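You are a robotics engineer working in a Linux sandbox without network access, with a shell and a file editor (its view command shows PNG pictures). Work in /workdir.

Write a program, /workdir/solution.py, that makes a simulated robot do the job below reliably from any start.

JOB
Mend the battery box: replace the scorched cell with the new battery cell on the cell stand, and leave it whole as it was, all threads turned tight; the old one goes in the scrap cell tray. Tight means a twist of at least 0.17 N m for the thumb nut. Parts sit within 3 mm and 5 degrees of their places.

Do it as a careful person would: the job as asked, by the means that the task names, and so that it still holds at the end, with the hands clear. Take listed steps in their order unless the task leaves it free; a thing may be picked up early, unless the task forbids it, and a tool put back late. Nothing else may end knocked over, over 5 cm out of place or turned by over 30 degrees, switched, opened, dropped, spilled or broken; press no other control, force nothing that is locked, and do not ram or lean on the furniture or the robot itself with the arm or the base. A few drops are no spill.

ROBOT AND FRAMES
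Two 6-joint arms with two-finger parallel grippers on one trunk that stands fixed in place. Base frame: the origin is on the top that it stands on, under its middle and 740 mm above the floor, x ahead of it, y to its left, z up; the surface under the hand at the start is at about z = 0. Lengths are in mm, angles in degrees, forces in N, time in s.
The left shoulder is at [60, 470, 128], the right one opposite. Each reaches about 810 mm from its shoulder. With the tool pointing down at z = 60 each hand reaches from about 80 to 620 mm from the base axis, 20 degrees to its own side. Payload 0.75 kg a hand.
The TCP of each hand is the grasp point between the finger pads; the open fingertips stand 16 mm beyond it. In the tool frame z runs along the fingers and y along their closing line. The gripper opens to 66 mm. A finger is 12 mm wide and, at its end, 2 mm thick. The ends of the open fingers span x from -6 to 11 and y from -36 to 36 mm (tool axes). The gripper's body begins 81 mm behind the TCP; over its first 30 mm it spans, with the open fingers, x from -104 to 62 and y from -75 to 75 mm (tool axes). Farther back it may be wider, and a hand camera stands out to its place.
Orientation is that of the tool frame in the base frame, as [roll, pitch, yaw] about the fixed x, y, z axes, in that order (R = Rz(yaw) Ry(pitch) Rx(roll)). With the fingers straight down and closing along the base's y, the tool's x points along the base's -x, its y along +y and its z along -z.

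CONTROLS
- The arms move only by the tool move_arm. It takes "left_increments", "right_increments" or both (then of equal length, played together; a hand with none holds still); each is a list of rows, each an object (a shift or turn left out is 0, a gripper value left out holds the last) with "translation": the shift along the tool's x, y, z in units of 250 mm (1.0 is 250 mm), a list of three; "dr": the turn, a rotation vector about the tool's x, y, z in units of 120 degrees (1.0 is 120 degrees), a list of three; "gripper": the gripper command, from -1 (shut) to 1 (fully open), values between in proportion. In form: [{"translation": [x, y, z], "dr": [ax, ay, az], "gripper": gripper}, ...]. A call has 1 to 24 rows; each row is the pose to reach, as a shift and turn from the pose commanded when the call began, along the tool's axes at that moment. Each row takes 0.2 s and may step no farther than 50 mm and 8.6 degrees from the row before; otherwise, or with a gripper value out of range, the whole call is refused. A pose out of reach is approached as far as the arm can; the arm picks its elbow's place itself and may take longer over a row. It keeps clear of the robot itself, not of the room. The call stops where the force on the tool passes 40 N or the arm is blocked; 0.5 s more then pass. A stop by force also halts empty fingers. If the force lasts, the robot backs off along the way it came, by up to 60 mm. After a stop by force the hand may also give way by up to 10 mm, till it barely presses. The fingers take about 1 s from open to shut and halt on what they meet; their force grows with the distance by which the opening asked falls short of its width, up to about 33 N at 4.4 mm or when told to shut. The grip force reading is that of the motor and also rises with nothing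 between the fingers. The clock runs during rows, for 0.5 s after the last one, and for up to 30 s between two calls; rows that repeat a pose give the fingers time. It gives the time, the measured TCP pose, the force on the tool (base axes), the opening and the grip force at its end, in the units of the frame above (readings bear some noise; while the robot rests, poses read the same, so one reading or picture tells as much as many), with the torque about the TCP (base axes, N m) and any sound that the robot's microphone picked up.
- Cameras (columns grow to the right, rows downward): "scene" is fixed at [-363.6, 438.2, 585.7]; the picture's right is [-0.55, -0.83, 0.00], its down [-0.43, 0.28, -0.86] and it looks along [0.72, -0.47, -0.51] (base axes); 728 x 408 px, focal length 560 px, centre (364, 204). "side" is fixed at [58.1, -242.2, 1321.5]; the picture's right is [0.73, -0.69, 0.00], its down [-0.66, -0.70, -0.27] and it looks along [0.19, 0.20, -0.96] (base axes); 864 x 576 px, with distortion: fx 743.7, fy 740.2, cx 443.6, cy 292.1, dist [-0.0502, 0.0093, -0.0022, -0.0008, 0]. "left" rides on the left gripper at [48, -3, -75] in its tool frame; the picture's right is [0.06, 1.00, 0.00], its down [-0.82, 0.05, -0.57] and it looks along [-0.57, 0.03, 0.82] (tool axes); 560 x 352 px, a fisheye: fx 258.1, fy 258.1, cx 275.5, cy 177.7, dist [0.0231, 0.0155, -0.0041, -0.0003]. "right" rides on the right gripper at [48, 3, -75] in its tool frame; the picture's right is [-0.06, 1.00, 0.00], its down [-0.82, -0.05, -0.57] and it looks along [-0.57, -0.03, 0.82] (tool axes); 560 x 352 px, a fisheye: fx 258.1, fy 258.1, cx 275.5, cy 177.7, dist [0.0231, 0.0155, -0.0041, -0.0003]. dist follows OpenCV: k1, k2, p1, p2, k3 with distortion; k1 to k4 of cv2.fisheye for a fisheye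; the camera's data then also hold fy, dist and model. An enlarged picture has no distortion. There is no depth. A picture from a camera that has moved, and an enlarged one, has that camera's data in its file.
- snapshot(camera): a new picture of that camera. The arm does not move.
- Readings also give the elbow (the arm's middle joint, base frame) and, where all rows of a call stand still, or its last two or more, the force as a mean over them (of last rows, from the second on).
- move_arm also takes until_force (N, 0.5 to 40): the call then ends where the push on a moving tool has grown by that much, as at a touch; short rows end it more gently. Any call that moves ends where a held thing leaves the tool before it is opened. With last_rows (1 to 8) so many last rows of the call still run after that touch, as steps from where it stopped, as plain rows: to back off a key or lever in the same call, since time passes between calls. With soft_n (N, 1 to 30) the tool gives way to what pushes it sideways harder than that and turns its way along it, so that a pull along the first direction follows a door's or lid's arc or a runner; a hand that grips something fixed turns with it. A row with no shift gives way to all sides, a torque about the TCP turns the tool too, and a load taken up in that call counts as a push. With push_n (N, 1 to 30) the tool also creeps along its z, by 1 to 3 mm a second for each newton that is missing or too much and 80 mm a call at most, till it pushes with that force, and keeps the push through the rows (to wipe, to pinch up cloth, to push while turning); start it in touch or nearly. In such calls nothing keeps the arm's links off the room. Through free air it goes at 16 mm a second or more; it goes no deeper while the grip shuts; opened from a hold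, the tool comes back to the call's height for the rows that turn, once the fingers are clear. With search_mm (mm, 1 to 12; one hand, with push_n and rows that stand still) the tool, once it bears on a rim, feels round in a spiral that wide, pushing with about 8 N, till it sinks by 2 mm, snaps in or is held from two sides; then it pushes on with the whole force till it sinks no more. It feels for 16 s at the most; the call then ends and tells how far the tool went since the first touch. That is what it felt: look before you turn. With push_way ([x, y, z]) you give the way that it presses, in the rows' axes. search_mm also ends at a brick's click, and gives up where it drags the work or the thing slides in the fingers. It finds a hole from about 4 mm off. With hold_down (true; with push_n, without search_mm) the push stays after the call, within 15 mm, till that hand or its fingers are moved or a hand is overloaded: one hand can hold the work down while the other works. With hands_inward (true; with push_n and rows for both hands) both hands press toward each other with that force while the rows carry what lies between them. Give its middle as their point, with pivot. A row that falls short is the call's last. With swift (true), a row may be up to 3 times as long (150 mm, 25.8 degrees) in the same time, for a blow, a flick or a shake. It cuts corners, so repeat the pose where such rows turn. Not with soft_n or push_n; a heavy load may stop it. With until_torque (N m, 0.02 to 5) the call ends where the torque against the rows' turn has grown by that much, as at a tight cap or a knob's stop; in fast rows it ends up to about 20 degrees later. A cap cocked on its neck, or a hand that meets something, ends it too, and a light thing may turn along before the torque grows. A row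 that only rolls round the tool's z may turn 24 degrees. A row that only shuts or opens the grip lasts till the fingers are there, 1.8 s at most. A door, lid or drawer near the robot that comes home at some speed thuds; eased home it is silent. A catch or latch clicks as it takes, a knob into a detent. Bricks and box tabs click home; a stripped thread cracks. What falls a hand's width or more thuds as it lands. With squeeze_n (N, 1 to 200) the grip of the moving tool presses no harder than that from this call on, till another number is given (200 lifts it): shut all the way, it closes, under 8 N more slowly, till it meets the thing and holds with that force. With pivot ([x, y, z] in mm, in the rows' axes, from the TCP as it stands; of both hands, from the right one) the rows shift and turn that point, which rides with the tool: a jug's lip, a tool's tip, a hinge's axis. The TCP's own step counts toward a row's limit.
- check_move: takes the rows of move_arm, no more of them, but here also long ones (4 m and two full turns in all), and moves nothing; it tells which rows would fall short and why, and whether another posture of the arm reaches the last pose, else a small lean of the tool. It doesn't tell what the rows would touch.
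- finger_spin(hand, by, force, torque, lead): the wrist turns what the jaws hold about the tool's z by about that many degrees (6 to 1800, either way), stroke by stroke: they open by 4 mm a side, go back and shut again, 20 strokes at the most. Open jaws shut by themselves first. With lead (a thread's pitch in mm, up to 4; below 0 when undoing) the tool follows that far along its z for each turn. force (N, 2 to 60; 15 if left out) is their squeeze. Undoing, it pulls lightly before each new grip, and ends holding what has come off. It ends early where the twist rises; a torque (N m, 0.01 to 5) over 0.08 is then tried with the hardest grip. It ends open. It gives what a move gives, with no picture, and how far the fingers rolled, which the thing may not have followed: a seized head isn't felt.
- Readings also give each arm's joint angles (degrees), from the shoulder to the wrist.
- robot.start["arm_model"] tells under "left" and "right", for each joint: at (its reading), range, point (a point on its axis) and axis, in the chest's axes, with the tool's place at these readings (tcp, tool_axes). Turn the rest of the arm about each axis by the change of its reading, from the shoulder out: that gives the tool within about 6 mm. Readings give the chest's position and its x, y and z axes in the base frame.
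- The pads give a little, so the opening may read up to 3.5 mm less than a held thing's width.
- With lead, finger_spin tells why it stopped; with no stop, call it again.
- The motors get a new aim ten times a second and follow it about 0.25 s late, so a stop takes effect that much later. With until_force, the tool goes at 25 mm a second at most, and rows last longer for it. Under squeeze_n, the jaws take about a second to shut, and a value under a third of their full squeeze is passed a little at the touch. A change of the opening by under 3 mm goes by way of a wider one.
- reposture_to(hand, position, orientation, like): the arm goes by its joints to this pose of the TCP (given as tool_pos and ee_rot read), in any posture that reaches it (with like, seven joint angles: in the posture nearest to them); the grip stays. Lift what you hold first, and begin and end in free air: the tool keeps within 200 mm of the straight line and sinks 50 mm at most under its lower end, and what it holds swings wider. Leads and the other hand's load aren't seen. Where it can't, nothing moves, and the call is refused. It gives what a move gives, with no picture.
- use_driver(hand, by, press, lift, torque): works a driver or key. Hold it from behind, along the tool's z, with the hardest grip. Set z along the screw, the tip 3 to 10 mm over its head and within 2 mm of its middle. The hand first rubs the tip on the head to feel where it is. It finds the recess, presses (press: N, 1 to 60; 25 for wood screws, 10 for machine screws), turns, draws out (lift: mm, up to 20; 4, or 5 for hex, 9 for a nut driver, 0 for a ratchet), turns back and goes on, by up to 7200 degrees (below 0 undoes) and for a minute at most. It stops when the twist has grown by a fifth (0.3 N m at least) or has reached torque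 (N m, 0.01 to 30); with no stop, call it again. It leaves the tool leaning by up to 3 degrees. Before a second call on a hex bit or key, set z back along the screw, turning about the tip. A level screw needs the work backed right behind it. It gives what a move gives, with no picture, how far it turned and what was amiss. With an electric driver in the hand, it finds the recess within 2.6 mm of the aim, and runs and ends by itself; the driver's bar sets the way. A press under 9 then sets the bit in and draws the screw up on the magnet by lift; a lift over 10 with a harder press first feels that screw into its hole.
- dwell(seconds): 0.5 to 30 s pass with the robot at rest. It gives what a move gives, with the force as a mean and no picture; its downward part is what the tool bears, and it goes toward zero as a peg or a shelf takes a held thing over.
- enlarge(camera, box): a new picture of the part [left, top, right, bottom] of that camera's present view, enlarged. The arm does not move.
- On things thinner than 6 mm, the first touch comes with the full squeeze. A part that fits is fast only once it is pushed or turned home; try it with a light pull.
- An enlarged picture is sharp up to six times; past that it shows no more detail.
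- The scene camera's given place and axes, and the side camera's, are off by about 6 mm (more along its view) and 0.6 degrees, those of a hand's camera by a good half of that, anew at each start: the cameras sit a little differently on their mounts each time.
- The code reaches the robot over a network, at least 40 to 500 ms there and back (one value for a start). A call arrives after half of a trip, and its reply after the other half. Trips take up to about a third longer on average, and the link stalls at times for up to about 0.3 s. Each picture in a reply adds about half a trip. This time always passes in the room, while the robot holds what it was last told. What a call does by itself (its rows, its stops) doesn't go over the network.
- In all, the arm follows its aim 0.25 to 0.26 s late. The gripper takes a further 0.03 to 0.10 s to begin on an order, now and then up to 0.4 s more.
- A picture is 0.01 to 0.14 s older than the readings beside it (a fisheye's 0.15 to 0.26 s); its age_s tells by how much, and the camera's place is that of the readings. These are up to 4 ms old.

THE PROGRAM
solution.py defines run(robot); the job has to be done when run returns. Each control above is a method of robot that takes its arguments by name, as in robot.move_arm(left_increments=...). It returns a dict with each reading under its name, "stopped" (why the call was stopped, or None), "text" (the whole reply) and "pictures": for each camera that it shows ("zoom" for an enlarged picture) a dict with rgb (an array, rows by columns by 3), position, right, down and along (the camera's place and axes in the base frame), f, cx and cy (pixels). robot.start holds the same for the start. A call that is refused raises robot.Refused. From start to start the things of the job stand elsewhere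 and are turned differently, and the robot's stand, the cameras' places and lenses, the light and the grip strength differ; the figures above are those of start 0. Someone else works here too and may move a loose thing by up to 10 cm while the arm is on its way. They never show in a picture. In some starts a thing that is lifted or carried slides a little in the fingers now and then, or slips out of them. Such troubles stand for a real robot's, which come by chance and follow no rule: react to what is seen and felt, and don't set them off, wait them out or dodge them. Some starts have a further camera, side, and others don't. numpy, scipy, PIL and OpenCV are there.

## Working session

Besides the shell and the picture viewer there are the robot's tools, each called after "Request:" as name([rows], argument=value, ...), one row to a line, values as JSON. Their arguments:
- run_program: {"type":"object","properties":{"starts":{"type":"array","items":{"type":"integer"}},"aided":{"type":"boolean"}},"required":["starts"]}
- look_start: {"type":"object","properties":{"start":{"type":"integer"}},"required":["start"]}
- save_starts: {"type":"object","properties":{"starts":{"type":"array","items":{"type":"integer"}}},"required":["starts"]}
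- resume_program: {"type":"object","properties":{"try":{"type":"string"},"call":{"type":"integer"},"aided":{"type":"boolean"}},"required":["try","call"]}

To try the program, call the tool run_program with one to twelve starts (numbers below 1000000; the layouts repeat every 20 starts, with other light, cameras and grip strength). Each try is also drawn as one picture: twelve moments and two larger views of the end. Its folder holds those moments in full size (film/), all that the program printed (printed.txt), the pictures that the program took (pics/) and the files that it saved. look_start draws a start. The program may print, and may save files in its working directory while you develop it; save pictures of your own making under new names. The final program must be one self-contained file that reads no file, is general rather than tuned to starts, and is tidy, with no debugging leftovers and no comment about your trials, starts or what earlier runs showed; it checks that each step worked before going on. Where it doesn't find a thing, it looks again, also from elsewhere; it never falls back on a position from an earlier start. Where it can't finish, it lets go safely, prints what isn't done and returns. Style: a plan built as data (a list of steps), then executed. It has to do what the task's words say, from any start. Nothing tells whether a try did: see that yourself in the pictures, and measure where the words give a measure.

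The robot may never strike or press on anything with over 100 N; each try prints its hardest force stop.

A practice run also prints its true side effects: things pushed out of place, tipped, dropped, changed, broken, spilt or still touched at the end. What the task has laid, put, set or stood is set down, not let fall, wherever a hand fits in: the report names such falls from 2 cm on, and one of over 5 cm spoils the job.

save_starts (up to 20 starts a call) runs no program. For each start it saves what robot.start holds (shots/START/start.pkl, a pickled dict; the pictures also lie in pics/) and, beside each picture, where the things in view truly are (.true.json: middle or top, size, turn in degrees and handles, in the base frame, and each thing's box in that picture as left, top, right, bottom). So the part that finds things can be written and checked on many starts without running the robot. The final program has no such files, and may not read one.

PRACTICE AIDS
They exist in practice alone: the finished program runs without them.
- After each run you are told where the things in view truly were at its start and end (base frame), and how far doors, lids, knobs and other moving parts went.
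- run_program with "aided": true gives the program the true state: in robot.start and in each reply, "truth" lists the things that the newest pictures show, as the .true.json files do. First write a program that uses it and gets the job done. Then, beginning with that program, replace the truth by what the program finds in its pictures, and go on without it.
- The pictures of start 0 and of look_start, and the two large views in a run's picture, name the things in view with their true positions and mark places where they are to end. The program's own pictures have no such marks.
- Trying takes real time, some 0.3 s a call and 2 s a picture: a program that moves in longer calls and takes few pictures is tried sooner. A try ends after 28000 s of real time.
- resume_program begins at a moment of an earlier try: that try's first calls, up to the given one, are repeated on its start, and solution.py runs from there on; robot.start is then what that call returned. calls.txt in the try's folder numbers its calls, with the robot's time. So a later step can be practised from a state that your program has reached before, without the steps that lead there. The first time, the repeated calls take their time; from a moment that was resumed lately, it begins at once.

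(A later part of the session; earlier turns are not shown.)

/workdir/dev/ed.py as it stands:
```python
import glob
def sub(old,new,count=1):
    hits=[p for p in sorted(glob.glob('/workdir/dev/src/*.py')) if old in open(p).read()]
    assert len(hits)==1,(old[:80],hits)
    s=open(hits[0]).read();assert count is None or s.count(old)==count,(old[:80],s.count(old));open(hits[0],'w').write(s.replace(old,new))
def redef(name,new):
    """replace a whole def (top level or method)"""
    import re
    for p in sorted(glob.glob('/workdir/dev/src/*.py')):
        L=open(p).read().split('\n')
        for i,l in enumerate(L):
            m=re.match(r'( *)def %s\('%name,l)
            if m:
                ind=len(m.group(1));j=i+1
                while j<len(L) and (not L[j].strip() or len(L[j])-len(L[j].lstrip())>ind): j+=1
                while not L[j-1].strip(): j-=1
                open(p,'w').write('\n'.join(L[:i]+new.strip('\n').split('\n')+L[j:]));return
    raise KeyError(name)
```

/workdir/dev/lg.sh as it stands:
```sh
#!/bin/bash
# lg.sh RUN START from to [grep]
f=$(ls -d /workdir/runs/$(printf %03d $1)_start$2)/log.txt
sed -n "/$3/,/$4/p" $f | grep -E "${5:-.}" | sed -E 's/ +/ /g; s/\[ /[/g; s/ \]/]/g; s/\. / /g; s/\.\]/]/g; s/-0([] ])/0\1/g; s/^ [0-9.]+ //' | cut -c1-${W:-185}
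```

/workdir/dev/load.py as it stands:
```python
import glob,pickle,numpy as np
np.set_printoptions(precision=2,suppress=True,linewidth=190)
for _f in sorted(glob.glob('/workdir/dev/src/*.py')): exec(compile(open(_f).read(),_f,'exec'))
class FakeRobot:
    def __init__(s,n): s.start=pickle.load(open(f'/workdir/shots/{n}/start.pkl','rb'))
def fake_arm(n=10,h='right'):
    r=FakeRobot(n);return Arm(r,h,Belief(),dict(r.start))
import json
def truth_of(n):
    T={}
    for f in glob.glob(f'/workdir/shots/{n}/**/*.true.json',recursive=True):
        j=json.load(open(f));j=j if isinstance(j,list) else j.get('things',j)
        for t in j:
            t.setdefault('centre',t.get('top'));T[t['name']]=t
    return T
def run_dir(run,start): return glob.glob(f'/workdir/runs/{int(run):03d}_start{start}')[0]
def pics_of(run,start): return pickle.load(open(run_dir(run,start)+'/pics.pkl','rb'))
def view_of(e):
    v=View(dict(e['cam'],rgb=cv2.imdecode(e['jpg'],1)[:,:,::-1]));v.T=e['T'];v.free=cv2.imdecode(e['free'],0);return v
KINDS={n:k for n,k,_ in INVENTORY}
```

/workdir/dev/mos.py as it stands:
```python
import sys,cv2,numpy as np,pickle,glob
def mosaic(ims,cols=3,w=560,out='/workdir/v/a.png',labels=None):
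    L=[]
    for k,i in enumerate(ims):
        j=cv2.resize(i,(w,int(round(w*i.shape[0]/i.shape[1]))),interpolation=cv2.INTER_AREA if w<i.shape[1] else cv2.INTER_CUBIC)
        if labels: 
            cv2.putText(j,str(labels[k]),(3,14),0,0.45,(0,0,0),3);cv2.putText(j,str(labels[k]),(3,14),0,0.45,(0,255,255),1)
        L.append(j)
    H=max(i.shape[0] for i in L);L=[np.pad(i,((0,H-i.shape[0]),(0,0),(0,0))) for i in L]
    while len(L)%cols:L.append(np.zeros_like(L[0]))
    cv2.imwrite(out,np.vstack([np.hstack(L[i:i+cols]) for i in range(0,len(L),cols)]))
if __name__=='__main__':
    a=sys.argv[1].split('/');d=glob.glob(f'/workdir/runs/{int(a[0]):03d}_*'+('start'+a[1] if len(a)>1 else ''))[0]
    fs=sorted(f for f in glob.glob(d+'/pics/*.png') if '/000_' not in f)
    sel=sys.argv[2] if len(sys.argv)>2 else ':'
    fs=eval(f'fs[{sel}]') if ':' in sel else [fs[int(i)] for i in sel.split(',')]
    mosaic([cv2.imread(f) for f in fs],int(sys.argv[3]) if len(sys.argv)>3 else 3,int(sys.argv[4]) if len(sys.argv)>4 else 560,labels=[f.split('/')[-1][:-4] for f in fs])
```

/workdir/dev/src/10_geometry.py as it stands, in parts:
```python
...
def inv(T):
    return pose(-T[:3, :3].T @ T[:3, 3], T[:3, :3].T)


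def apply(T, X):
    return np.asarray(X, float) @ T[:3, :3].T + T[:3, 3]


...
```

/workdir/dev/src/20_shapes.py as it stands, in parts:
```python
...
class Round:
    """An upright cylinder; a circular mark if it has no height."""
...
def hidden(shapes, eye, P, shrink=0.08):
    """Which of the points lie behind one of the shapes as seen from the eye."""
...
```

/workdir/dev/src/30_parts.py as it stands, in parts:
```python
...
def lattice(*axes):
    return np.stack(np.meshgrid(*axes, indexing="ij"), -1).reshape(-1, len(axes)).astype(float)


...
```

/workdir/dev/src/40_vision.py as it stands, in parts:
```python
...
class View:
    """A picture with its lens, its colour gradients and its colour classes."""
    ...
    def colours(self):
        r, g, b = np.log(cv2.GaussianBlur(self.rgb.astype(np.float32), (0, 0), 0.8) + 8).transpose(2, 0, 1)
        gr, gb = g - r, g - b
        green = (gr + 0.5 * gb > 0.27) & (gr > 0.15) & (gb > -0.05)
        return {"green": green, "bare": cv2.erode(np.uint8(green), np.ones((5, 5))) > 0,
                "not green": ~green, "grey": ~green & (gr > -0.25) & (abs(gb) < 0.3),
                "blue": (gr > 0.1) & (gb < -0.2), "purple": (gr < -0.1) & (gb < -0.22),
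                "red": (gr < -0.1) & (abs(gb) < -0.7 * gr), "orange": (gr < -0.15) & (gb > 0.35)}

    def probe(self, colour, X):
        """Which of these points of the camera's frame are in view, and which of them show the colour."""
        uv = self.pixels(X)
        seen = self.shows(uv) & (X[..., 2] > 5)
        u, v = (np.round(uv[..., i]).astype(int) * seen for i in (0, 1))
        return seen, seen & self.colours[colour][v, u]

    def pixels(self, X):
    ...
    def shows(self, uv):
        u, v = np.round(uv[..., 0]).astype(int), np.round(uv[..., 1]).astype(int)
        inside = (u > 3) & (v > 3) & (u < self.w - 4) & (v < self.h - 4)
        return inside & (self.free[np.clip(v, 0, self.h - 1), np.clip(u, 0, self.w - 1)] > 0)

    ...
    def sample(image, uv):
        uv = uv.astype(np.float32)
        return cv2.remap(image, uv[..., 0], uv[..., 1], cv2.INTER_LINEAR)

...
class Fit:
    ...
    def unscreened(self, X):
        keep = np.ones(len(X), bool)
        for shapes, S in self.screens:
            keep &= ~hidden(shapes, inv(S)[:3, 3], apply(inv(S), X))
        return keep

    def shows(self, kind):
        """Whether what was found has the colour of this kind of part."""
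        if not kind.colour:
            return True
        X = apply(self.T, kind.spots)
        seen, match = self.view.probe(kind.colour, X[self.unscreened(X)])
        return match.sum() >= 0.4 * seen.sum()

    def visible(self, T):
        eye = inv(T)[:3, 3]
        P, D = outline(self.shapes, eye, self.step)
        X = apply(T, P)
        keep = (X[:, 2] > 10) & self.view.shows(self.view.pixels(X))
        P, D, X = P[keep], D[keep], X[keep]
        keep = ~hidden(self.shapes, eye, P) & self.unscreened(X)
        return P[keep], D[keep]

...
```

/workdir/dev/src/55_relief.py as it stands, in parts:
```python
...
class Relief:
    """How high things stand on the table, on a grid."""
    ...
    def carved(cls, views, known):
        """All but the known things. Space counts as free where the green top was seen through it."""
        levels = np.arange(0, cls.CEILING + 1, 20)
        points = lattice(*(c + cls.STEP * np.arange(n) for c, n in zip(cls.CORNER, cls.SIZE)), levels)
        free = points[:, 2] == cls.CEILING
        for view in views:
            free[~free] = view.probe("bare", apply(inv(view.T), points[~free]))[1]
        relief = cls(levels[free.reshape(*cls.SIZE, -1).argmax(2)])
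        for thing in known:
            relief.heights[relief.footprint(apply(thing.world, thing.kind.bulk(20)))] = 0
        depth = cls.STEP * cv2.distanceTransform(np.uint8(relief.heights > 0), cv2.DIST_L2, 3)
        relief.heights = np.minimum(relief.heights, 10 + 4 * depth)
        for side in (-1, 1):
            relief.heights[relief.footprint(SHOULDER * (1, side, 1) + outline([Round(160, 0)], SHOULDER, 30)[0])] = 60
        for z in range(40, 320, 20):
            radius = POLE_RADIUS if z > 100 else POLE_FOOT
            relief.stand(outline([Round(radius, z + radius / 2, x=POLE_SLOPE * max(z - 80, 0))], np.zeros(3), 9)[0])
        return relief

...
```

```bash
cd /workdir && ls runs | tail -12; ls runs/018_start10; cat runs/018_start*/printed.txt | cut -c1-250; cat dev/sh.py dev/rel.py
```

```text
015_start10
016_start10
017_start18
017_start5
017_start7
017_start8
018_start10
018_start2
018_start5
018_start8
019_start10
019_start2
calls.txt
film
film.png
log.txt
pics
pics.pkl
printed.txt
solution.py
states.pkl
put in the new cell: the new cell is not seen between the fingers
put in the new cell: the new cell is not seen between the fingers
put in the new cell: the new cell is not seen between the fingers
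put in the new cell: the new cell is not seen between the fingers
put in the new cell: the new cell is not seen between the fingers
Not done: put in the new cell; put back the spacer; put back the contact bar; put back the board; put back the hood; put on the right thumb nut; tighten the right thumb nut; put on the left thumb nut; tighten the left thumb nut
t 956.2 calls 595 pics 118
take off the board: the board does not meet the table where it should
take off the board: the board does not meet the table where it should
take off the board: the board does not meet the table where it should
take off the board: the board does not meet the table where it should
take off the board: the board does not meet the table where it should
set down what is held: the board does not meet the table where it should
set down what is held: the board does not meet the table where it should
set down what is held: the board does not meet the table where it should
set down what is held: the board does not meet the table where it should
set down what is held: the board does not meet the table where it should
Not done: take off the board; take off the contact bar; take off the spacer; tell which cell is scorched; put the scorched cell in the scrap tray; put in the new cell; put back the spacer; put back the contact bar; put back the board; put back the ho
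t 665.2 calls 395 pics 77
put in the new cell: the new cell is not seen between the fingers
put in the new cell: the new cell is not seen between the fingers
put in the new cell: the new cell is not seen between the fingers
put in the new cell: the new cell is not seen between the fingers
put in the new cell: the new cell is not seen between the fingers
Not done: put in the new cell; put back the spacer; put back the contact bar; put back the board; put back the hood; put on the right thumb nut; tighten the right thumb nut; put on the left thumb nut; tighten the left thumb nut
t 1039.6 calls 585 pics 118
take off the contact bar: the bar is not seen where it should be
take off the contact bar: the bar is nowhere to be seen
take off the contact bar: the bar is nowhere to be seen
take off the contact bar: the bar is nowhere to be seen
take off the contact bar: the bar is nowhere to be seen
Not done: take off the contact bar; take off the spacer; tell which cell is scorched; put the scorched cell in the scrap tray; put in the new cell; put back the spacer; put back the contact bar; put back the board; put back the hood; put on the right
t 877.3 calls 495 pics 122
# sh.py RUN[/start] sel cols w [raw]
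import sys,pickle,glob,cv2,numpy as np
from mos import mosaic
a=sys.argv[1].split('/');d=glob.glob(f'/workdir/runs/{int(a[0]):03d}_*'+('start'+a[1] if len(a)>1 else ''))[0]
L=pickle.load(open(d+'/pics.pkl','rb'));I=list(range(len(L)));sel=sys.argv[2]
I=eval(f'I[{sel}]') if ':' in sel else [int(i) for i in sel.split(',')]
ims=[]
for i in I:
    e=L[i];im=cv2.imdecode(e['jpg'],1)
    if len(sys.argv)<6:
        cv2.drawContours(im,cv2.findContours(cv2.imdecode(e['free'],0),cv2.RETR_LIST,cv2.CHAIN_APPROX_NONE)[0],-1,(255,128,0))
        for uv,c in zip(e['fits'],[(0,0,255),(255,0,255),(0,255,255),(255,255,0)]*4):
            uv=np.round(uv).astype(int);im[uv[:,1],uv[:,0]]=c;im[uv[:,1]+1,uv[:,0]]=c
    ims.append(im)
mosaic(ims,int(sys.argv[3]) if len(sys.argv)>3 else 3,int(sys.argv[4]) if len(sys.argv)>4 else 560,labels=[f"{i}{L[i]['tag']}" for i in I])
# rel.py RUN [starts] [state]  -> height maps
import sys,pickle,glob,cv2,numpy as np
from mos import mosaic
ims=[];lab=[]
for d in sorted(glob.glob(f'/workdir/runs/{int(sys.argv[1]):03d}_*')):
    n=d.split('start')[-1]
    if len(sys.argv)>2 and sys.argv[2]!='all' and n not in sys.argv[2].split(','): continue
    S=pickle.load(open(d+'/states.pkl','rb'));k=[k for k in S if (sys.argv[3] if len(sys.argv)>3 else 'end') in k] or ['end'];H=S[k[0]]['standing']
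    im=cv2.applyColorMap(np.uint8(np.clip(H/280*255,0,255)),cv2.COLORMAP_TURBO);im[H==0]=255
    im[::10]//=4;im[::10]*=3;im[:,5::10]//=4;im[:,5::10]*=3
    ims.append(cv2.resize(im[90:10:-1,135:14:-1],None,fx=5,fy=5,interpolation=0));lab.append(n)
mosaic(ims,3,600,labels=lab)
```

```bash
cd /workdir && grep '==' runs/018_start8/log.txt; dev/lg.sh 18 8 'take off the board' 'take off the contact' | head -70
```

```text
   0.0 c0   == raise the hands cpu 1
   9.7 c4   == find the battery box cpu 1
   9.7 c6   == look over the table cpu 9
  94.1 c63  == set the hands true by the box cpu 14
 155.9 c104 == find the new cell and the scrap tray cpu 17
 177.6 c113 == take off the left thumb nut cpu 21
 317.4 c171 == take off the right thumb nut cpu 26
 464.3 c231 == take off the hood cpu 30
 512.7 c263 == take off the board cpu 32
 560.7 c296 == take off the contact bar cpu 35
 874.6 c493 == set down what is held cpu 49
 874.6 c493 == take the hands clear cpu 49
c263 == take off the board cpu 32
c263 > draw_out right board
c263 > straddle right board
c264 mv r [107.8 -52.8 144] h90 err [-0.8 -1.1 -3.1] F-2.8 o42.1 top 146 
c266 p59 r nest fixed ok 0.58/0.58 n402 [-0.3 -0.2 0.1 0 0 0] at [107.8 -32.8 0] tilt 0.0 
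c266 p59 r board box ok 0.74/0.75 n546 [0.3 -1.1 -0.7 0 0.3 0] at [108 -33.8 87.6] tilt 0.3 TRUE [110 -41 93] tilt 0 yaw -90.0 d [0.3 0 -0.4]
c267 mv r [108.2 -30.3 133.6] h90 err [-0.6 1 -0.8] F-1.9 o42.1 
c268 mv r [108.2 -30.3 120.6] h90 err [-0.5 1.1 1.7] F3.6 o42.1 
c269 mv r [108.2 -30.3 113.6] h90 err [0.9 0.5 -0.1] F2.7 o42.1 
c270 mv r [108.2 -30.3 107.6] h90 err [0.2 -1 0.3] F3.3 o42.1 
c272 p60 r nest fixed ok 0.57/0.57 n356 [-0.2 -0.1 0.5 0 0 0] at [107.8 -32.8 0] tilt 0.0 
c272 p60 r board box ok 0.74/0.73 n554 [0.1 0.1 -0.6 0.2 -0.1 0] at [108.1 -33.7 87.3] tilt 0.3 TRUE [110 -41 93] tilt 0 yaw -90.0 d [0.3 0.1 -0.7]
c272 > take_hold right board
c274 mv r [108.3 -31.8 111] h90 err [-0.2 -0.2 -1.1] F-4.0 o20.8 T
c275 mv r [108.3 -31.8 118] h90 err [-0.2 -0.4 -1.1] F-6.4 o20.8 T
c276 mv r [108.3 -31.8 125] h90 err [0.2 -0.4 -1.4] F-6.0 o20.8 T
c277 mv r [108.3 -31.8 132] h90 err [0.2 -1.1 -1.4] F-6.2 o20.8 T
c278 mv r [108.3 -31.8 139] h90 err [0 -1.3 -1.2] F-5.2 o20.8 T
c279 mv r [108.3 -31.8 145] h90 err [-0.1 -1.2 -1.3] F-5.1 o20.8 
c281 p61 r board hand ok 0.70/0.71 n487 [0.1 -0.1 0.2 0 -0.6 -0.3] at [108.3 -34.9 124.4] tilt 0.4 in [2.1 0 19.5] TRUE [110 -42 130] tilt 0 yaw -90.0 d [0.5 -0.1 -0.6]
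c281 > set_down right
c282 mv r [-139.9 -297.9 49.5] h90 err [2.3 3.8 -2] F3.3 o20.8 top 146 
c284 p62 r board hand ok 0.76/0.76 n486 [0.1 0 0 0 0.4 0.1] at [-137.2 -296.1 27.5] tilt 0.9 in [2.1 -0.1 19.5] TRUE [-136 -303 32] tilt 1 yaw -90.0 d [0.9 -0.4 0.5]
c285 mv r [-140.1 -297.9 41.5] h90 err [1.1 1.5 -0.4] F3.1 o20.8 
c286 mv r [-140.1 -297.9 34.5] h90 err [0.5 0.2 0.7] F3.6 o20.8 
c287 mv r [-140.1 -297.9 28.5] h90 err [0.7 -0.1 0] F3.5 o20.8 
c287 > press right
c288 mv r [-140.1 -297.9 24.5] h90 err [-0.2 0.7 0.3] F2.2 o20.8 T
c289 mv r [-140.1 -297.9 21.5] h90 err [0 0.6 -0.5] F2.0 o20.8 T
c290 mv r [-140.1 -297.9 18.5] h90 err [-0.6 0.9 1.3] F8.3 o20.8 T
c291 mv r [-140.1 -297.9 15.5] h90 err [-0.6 1 4.2] F22.0 o20.8 T
c291 > let_go right
c294 mv r [-140.1 -296.7 48.1] h90 err [0.2 0.6 1.1] F-6.2 o41.9 
c296 p63 r board table ok 0.83/0.82 n582 [0.7 -0.1 0.3 0 0 0.1] at [-140.1 -299 0] tilt 0.0 TRUE [-139 -306 5] tilt 0 yaw -90.0 d [1.1 -0.2 0]
c296 == take off the contact bar cpu 35
```

```bash
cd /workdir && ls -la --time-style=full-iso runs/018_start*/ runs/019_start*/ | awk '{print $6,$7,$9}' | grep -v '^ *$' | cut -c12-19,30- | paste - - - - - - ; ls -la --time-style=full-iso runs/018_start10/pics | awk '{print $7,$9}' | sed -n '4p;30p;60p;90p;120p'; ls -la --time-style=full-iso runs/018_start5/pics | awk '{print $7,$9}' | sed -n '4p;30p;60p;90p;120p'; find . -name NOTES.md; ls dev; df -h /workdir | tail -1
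```

```text
04:15:26 .	04:17:53 ..	00:00:00 calls.txt	04:15:26 film	00:00:00 film.png	04:14:46 log.txt
04:14:40 pics	04:14:46 pics.pkl	04:14:46 printed.txt	03:51:43 solution.py	04:14:46 states.pkl	04:08:43 .
04:17:53 ..	00:00:00 calls.txt	04:08:43 film	00:00:00 film.png	04:08:13 log.txt	04:07:55 pics
04:08:13 pics.pkl	04:08:13 printed.txt	03:51:39 solution.py	04:08:13 states.pkl	04:16:23 .	04:17:53 ..
00:00:00 calls.txt	04:16:23 film	00:00:00 film.png	04:15:46 log.txt	04:15:39 pics	04:15:46 pics.pkl
04:15:46 printed.txt	03:51:39 solution.py	04:15:46 states.pkl	04:12:08 .	04:17:53 ..	00:00:00 calls.txt
04:12:08 film	00:00:00 film.png	04:11:37 log.txt	04:11:35 pics	04:11:37 pics.pkl	04:11:37 printed.txt
03:51:50 solution.py	04:11:37 states.pkl	04:18:09 .	04:17:53 ..	00:00:00 calls.txt	04:18:09 film
00:00:00 film.png	04:17:54 pics	04:18:02 printed.txt	04:17:53 solution.py	04:21:02 .	04:17:53 ..
04:20:53 L.pkl	00:00:00 calls.txt	04:21:02 film	00:00:00 film.png	04:17:53 pics	04:17:53 printed.txt
04:17:52 solution.py					
00:00:00.000000000 000_left.json
00:00:00.000000000 037_right.json
00:00:00.000000000 087_right.json
00:00:00.000000000 177_zoom.json
00:00:00.000000000 301_zoom.json
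00:00:00.000000000 000_left.json
00:00:00.000000000 036_zoom.json
00:00:00.000000000 087_zoom.json
00:00:00.000000000 141_zoom.json
00:00:00.000000000 292_zoom.json
./NOTES.md
cal.pkl
cal10.py
debug.py
dims.py
e1.py
e2.py
e3.py
e4.py
ed.py
geo.py
kin.py
lg.sh
lib0.py
load.py
mk.sh
mos.py
ortho.py
plot.py
rel.py
sh.py
show.py
src
t1.py
t10.py
t11.py
t12.py
t13.py
t14.py
t15.py
t16.py
t17.py
t18.py
t19.py
t2.py
t20.py
t21.py
t3.py
t4.py
t5.py
t6.py
t7.py
t8.py
t9.py
vis0.py
x1.py
x2.py
x3.py
x4.py
x5.py
x6.py
x7.py
x8.py
x_common.py
x_resume.py
/dev/vda        252G  2.4G   79G   3% /
```

```bash
cd /workdir && dev/lg.sh 18 8 'take off the contact' 'zzz' 'p[0-9]+ |search' | head -16; cd dev && python3 sh.py 18/8 68,69,70,71,72,73 3 560
```

```text
c300 p64 r nest fixed ok 0.61/0.61 n393 [-0.2 -0.5 0 -0.1 0 0] at [107.8 -32.8 0] tilt 0.0 
c300 p64 r bar box ok 0.96/0.96 n482 [0.3 -0.8 -0.4 0.2 0.1 0.1] at [108.1 -33.6 79.8] tilt 0.1 TRUE [110 -41 84] tilt 0 yaw -90.0 d [0.3 0.2 -0.2]
c306 p65 r nest fixed ok 0.57/0.57 n369 [-0.3 0.2 0.5 0.1 0 0] at [107.8 -32.8 0] tilt 0.0 
c306 p65 r bar box ok 0.92/0.93 n511 [0.1 -0.1 -0.3 0.1 0.1 -0.1] at [108.3 -33.6 79.6] tilt 0.2 TRUE [110 -41 84] tilt 0 yaw -90.0 d [0.5 0.1 -0.4]
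c316 p66 r bar hand ok 0.98/0.97 n479 [0 -1.2 -0.4 0.6 -0.1 0] at [107.6 -35.9 123.3] tilt 0.4 in [4 0 18.5] TRUE [110 -42 128] tilt 0 yaw -90.0 d [-0.2 -1.1 -0.7]
c319 p67 r bar hand ok 0.98/0.98 n485 [0 0.5 0.4 -0.7 0 0] at [-137.9 -168.2 28.5] tilt 0.3 in [3.5 0 18.1] TRUE [-136 -175 32] tilt 0 yaw -150.0 d [0.3 -0.4 0.5]
c330 p68 r bar table FAIL 0.98/0.99 n507 [1.4 0.7 0.2 -0.1 0 0] at [-139.8 -170.1 0] tilt 0.0 TRUE [-137 -177 4] tilt 0 yaw -150.0 d [-0.6 -0.3 0]
c333 search p69 [(0.29, [-136.0, -174.0], -60, 0), (0.2, [-180.0, -194.0], -68, 0), (0.1, [-100.0, -154.0], -60, 0)]
c336 p70 r bar table FAIL 1.00/1.00 n512 [-4.1 -0.3 -0.2 0 0 0.1] at [-135.8 -174.1 0] tilt 0.0 TRUE [-137 -177 4] tilt 0 yaw -150.0 d [3.4 -4.3 0]
c339 search p71 [(0.21, [-136.0, -174.0], -60, 0), (0.15, [-176.0, -198.0], -60, 0), (0.12, [-100.0, -154.0], -60, 0)]
c342 search p72 [(0.13, [-164.0, -190.0], -60, 0), (0.1, [-116.0, -162.0], -60, 0), (0.05, [-76.0, -158.0], -60, 0)]
c345 search p73 [(0.28, [-124.0, -164.0], -52, 0), (0.16, [-168.0, -188.0], -60, 0), (0.11, [-88.0, -136.0], -52, 0)]
c348 p74 r bar table FAIL 0.99/0.82 n503 [-3.4 -15.3 0 -0.1 0.1 -7.3] at [-124 -164 0] tilt 0.0 TRUE [-137 -177 4] tilt 0 yaw -150.0 d [15.2 5.8 0]
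c351 search p75 [(0.22, [-136.0, -176.0], -60, 0), (0.12, [-172.0, -196.0], -60, 0), (0.1, [-92.0, -152.0], -60, 0)]
c354 search p76 [(0.01, [-88.0, -84.0], -7, 0), (0.01, [-124.0, -72.0], 30, 0), (0.01, [-48.0, -100.0], -60, 0)]
c357 search p77 [(0.0, [-220.0, -420.0], -90, 0), (0.0, [-220.0, -420.0], -90, 0), (0.0, [-220.0, -420.0], -90, 0)]
```

View /workdir/v/a.png

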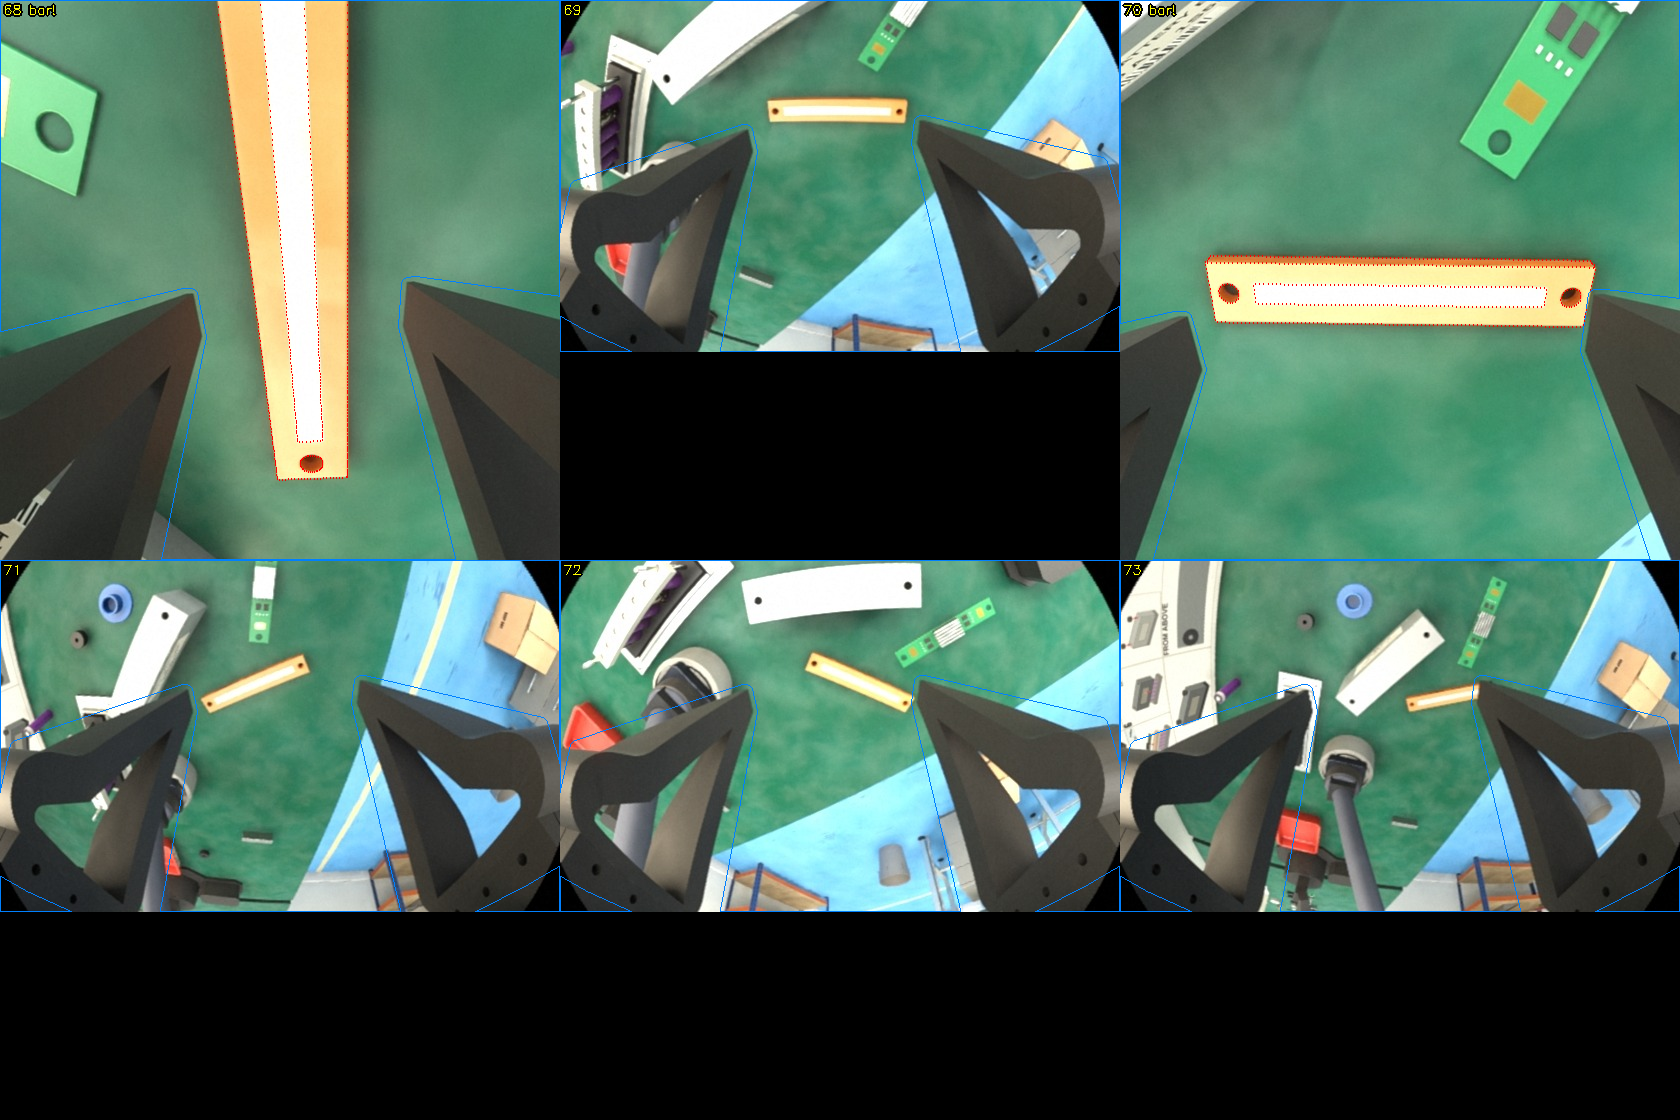

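```bash
cd /workdir/dev && cat t21.py; cat t20.py | head -40; cat mos.py; cat x_resume.py | head -40
```

```text
from load import *
from mos import mosaic
ims=[]
for n,cam,h in((0,'side','right'),(0,'side','left'),(10,'scene','right'),(5,'scene','left'),(3,'scene','left'),(1,'scene','left')):
    r=FakeRobot(n);a=Arm(r,h,Belief(),dict(r.start));v=View(r.start['pictures'][cam]);k=4
    im=cv2.resize(v.rgb[:,:,::-1],None,fx=k,fy=k,interpolation=cv2.INTER_CUBIC);T=inv(v.T)@a.tool
    for P,c in((hand_bulk(66),(0,0,255)),(lattice(range(-160,81,20),[0],range(-200,-99,20)),(0,255,255))):
        for p in v.pixels(apply(T,P)): cv2.circle(im,tuple(np.round((p+.5)*k).astype(int)),3,c,-1)
    u,w=np.round(v.pixels(apply(T,(-20,0,-100)))*k).astype(int);im=np.pad(im,((400,400),(400,400),(0,0)));ims.append(im[w:w+800,u:u+800])
mosaic(ims,3,560)
from load import *
from mos import mosaic
import sys
ims=[]
for st in (7,18):
    P=pics_of(17,st);V=[view_of(e) for e in P[2:] if e['cam'].get('model')=='fisheye'][:16]
    pts=lattice(*(c+10*np.arange(n) for c,n in zip(Relief.CORNER,Relief.SIZE)),[0])
    R=np.array([v.probe('green',apply(inv(v.T),pts)) for v in V]).reshape(16,2,*Relief.SIZE)
    seen,g=R.sum(0)
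    for A in (g/8,g/np.maximum(seen,1)):
        im=cv2.applyColorMap(np.uint8(np.clip(A*255,0,255)),cv2.COLORMAP_TURBO);im[A==0]=255
        ims.append(cv2.resize(im[90:0:-1,135:14:-1],None,fx=5,fy=5,interpolation=0))
    l=lattice(np.arange(600,-300,-2),np.arange(600,-600,-2),[0]);acc=[]
    for v in V:
        X=apply(inv(v.T),l);uv=v.pixels(X);ok=(v.shows(uv)&(X[:,2]>5)).reshape(450,600);c=View.sample(v.rgb,uv.reshape(450,600,2)).astype(np.float32);c[~ok]=np.nan;acc.append(c)
    ims.append(np.uint8(np.nan_to_num(np.nanmedian(acc,0)))[:,:,::-1].copy())
    for k in (NEW_CELL,TRAY):
        print([(round(float(s),2),T[:2,3].tolist()) for v in V for s,T in search(k,[v],*WORK_AREA,count=1)])
mosaic(ims,3,600)
import sys,cv2,numpy as np,pickle,glob
def mosaic(ims,cols=3,w=560,out='/workdir/v/a.png',labels=None):
    L=[]
    for k,i in enumerate(ims):
        j=cv2.resize(i,(w,int(round(w*i.shape[0]/i.shape[1]))),interpolation=cv2.INTER_AREA if w<i.shape[1] else cv2.INTER_CUBIC)
        if labels: 
            cv2.putText(j,str(labels[k]),(3,14),0,0.45,(0,0,0),3);cv2.putText(j,str(labels[k]),(3,14),0,0.45,(0,255,255),1)
        L.append(j)
    H=max(i.shape[0] for i in L);L=[np.pad(i,((0,H-i.shape[0]),(0,0),(0,0))) for i in L]
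    while len(L)%cols:L.append(np.zeros_like(L[0]))
    cv2.imwrite(out,np.vstack([np.hstack(L[i:i+cols]) for i in range(0,len(L),cols)]))
if __name__=='__main__':
    a=sys.argv[1].split('/');d=glob.glob(f'/workdir/runs/{int(a[0]):03d}_*'+('start'+a[1] if len(a)>1 else ''))[0]
    fs=sorted(f for f in glob.glob(d+'/pics/*.png') if '/000_' not in f)
    sel=sys.argv[2] if len(sys.argv)>2 else ':'
    fs=eval(f'fs[{sel}]') if ':' in sel else [fs[int(i)] for i in sel.split(',')]
    mosaic([cv2.imread(f) for f in fs],int(sys.argv[3]) if len(sys.argv)>3 else 3,int(sys.argv[4]) if len(sys.argv)>4 else 560,labels=[f.split('/')[-1][:-4] for f in fs])
def run(robot):
    robot.start.update(robot.dwell(seconds=.5));robot.start['pictures']={c:robot.snapshot(camera=c)['pictures'][c] for c in('left','right','scene')}
    w=W(robot)
    for h,a in w.A.items():
        a.errors[:]=CAL[h][0];a.mount=np.array(CAL[h][1]);s=ARM_SIGMA*.02;s[PLAY]=ARM_SIGMA[PLAY];w.b.reset(a,np.diag(s**2))
    try: go(w,robot)
    finally: w.save()
home=lambda a:pointing_down([280,-380*a.side,280],50*a.side)
def tr(robot,names,cam='scene'):
    return {t['name'].split()[-1]:(t['centre'],t['yaw'],t['tilt']) for t in robot.snapshot(camera=cam)['truth'] if any(n in t['name'] for n in names)}
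```

```bash
cd /workdir/dev && cat > /tmp/e.py <<'EOF'
from ed import *
sub('"orange": (gr < -0.15) & (gb > 0.35)}','"orange": (gr < 0.03) & (gb > 0.2)}')
sub('keep = ~hidden(self.shapes, eye, P) & self.unscreened(X)','keep = ~hidden(self.shapes, eye, P) & self.unscreened(apply(self.start, P))')
sub('        P, D, X = P[keep], D[keep], X[keep]\n','        P, D = P[keep], D[keep]\n')
sub('''        depth = cls.STEP * cv2.distanceTransform(np.uint8(relief.heights > 0), cv2.DIST_L2, 3)
        relief.heights = np.minimum(relief.heights, 10 + 4 * depth)
''','')
sub('Round(160, 0)','Round(125, 0)')
EOF
PYTHONPATH=. python3 /tmp/e.py; cat > t22.py <<'EOF'
from load import *
from mos import mosaic
ims=[];lab=[]
class Th: pass
def relief_of(run,st):
    P=pics_of(run,st);V=[view_of(e) for e in P[2:] if e['cam'].get('model')=='fisheye'][:16]
    S=pickle.load(open(run_dir(run,st)+'/states.pkl','rb'));s=S.get('take off the left thumb nut',S['end'])
    known=[]
    for n in('box','tray','new cell'):
        t=Th();t.kind=KINDS[n];t.world=s['things'][n][0];known.append(t)
    return Relief.carved(V,known),V
def draw(H):
    im=cv2.applyColorMap(np.uint8(np.clip(H/280*255,0,255)),cv2.COLORMAP_TURBO);im[H==0]=255
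    im[::10]//=4;im[::10]*=3;im[:,5::10]//=4;im[:,5::10]*=3
    return cv2.resize(im[100:0:-1,140:9:-1],None,fx=4,fy=4,interpolation=0)
def ortho(V):
    l=lattice(np.arange(705,-295,-2.5),np.arange(655,-655,-2.5),[0]);acc=[]
    for v in V:
        X=apply(inv(v.T),l);uv=v.pixels(X);ok=(v.shows(uv)&(X[:,2]>5)).reshape(400,524);c=View.sample(v.rgb,uv.reshape(400,524,2)).astype(np.float32);c[~ok]=np.nan;acc.append(c)
    return np.uint8(np.nan_to_num(np.nanmedian(acc,0)))[:,:,::-1].copy()
if __name__=='__main__':
  import warnings;warnings.simplefilter('ignore')
  for run,st in((18,5),(18,8),(17,7),(18,2),(18,10),(17,18)):
    r,V=relief_of(run,st);ims.append(draw(r.heights));lab.append(st)
    if st in(5,8,7): ims.append(ortho(V));lab.append(st)
  mosaic(ims,3,524,labels=lab)
EOF
python3 t22.py
```

```text
(no output)
```

View /workdir/v/a.png

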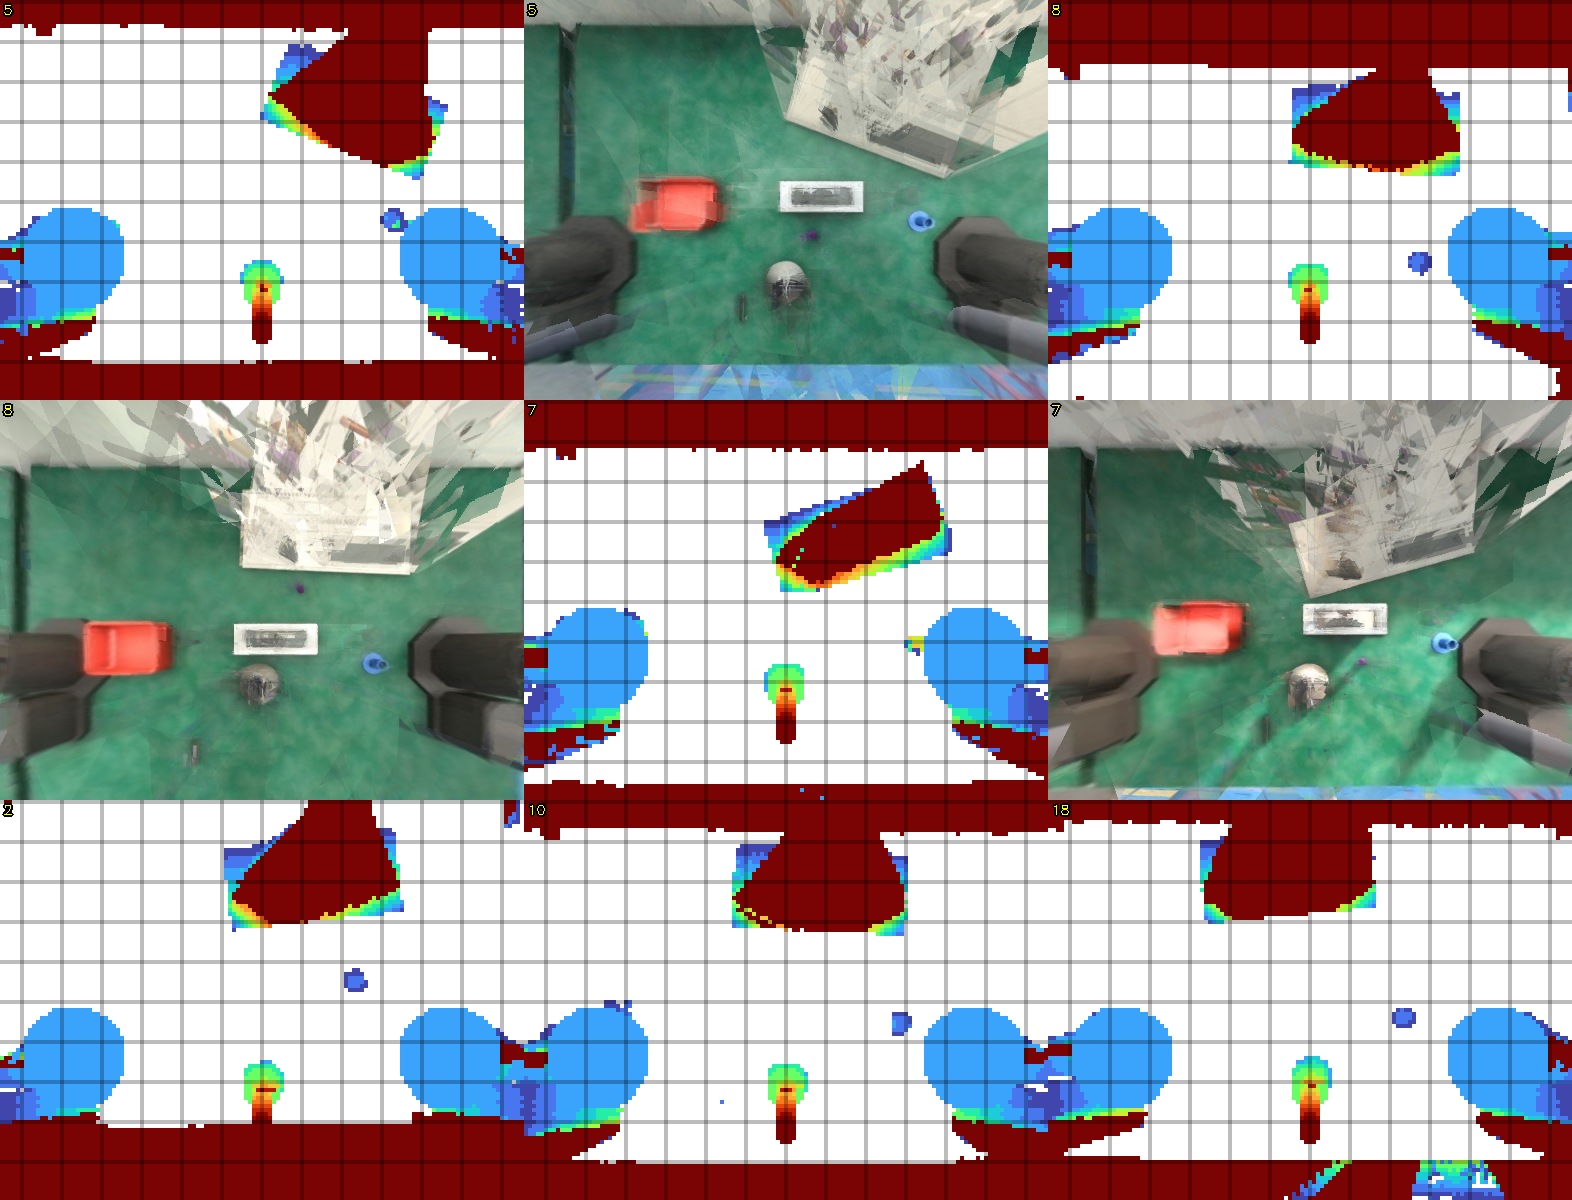

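```bash
cd /workdir/dev && cat > t23.py <<'EOF'
from t22 import *
for run,st in((18,5),(18,8),(17,7),(18,2),(18,10),(17,18)):
    r,V=relief_of(run,st)
    pts=lattice(*(c+10*np.arange(n) for c,n in zip(Relief.CORNER,Relief.SIZE)),[0])
    seen,g=np.array([v.probe('bare',apply(inv(v.T),pts)) for v in V]).reshape(len(V),2,*Relief.SIZE).sum(0)
    A=g/np.maximum(seen,1);H=r.heights.copy();H[(H==0)&(A<.5)]=20;H[(r.heights==0)&(A<.35)]=160;H[r.heights>0]=280
    ims.append(draw(H));lab.append(st)
mosaic(ims,3,524,labels=lab)
EOF
python3 t23.py; python3 -c "
from load import *
for k,v in truth_of(5).items(): print(k,v['centre'],v.get('size'),v.get('yaw'))"; ./lg.sh 18 5 'take off the left' 'tell which' 'table (ok|FAIL)'
```

```text
battery cell [115.0, -69.0, 33.0] [18.0, 18.0, 65.0] -177.0
battery hood [210.0, -90.0, 63.0] [156.0, 40.0, 77.0] -90.0
thumb nut [210.0, -156.0, 109.0] [24.0, 24.0, 15.0] -90.0
scrap cell tray [190.0, 240.0, 15.0] [150.0, 110.0, 30.0] -90.0
battery box leaflet [417.0, -230.0, 133.0] [420.0, 193.0, 265.0] -110.0
cell carrier [210.0, -90.0, 60.0] [156.0, 40.0, 103.0] -90.0
cell stand [150.0, -330.0, 9.0] [52.0, 52.0, 18.0] -90.0
steel weight [-65.0, 110.0, 10.0] [12.0, 64.0, 20.0] -92.0
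c162 p45 r left nut table ok 0.77/0.79 n226 [-0.6 0.3 -1.2 -0.4 0 0] at [89.5 -258.3 0] tilt 0.0 TRUE [86 -260 8] tilt 0 yaw 14.0 d [-0.7 0.1 -0.4]
c218 p51 r right nut table ok 0.77/0.78 n226 [0.3 -0.4 -0.5 -0.1 0 0] at [90.5 -199.1 0] tilt 0.0 TRUE [87 -202 8] tilt 0 yaw 14.0 d [-0.7 1.2 -0.4]
c250 p56 r hood table ok 0.99/0.99 n212 [0.3 -0.6 -0.5 -0.2 -0.1 0] at [10.7 -199.5 0] tilt 0.0 TRUE [6 -202 39] tilt 0 yaw -120.0 d [0.5 0.9 -0.4]
c283 p61 r board table ok 0.84/0.84 n580 [1.4 -0.1 -0.5 0.1 -0.2 0.1] at [-109.6 -260.1 0] tilt 0.0 TRUE [-113 -262 5] tilt 0 yaw -120.0 d [-0.7 0.3 0]
c318 p66 r bar table ok 1.00/1.00 n506 [-0.1 -0.4 0.1 0.1 0 0] at [310.9 -529.3 0] tilt 0.0 TRUE [308 -530 4] tilt 0 yaw 91.0 d [-1.3 -0.9 0]
c369 p73 r spacer table ok 1.00/1.00 n471 [0.4 -0.2 0.7 -0.1 -0.1 0] at [380.5 -559.7 0] tilt 0.0 TRUE [378 -560 6] tilt 0 yaw -90.0 d [-1.7 -1.3 0]
```

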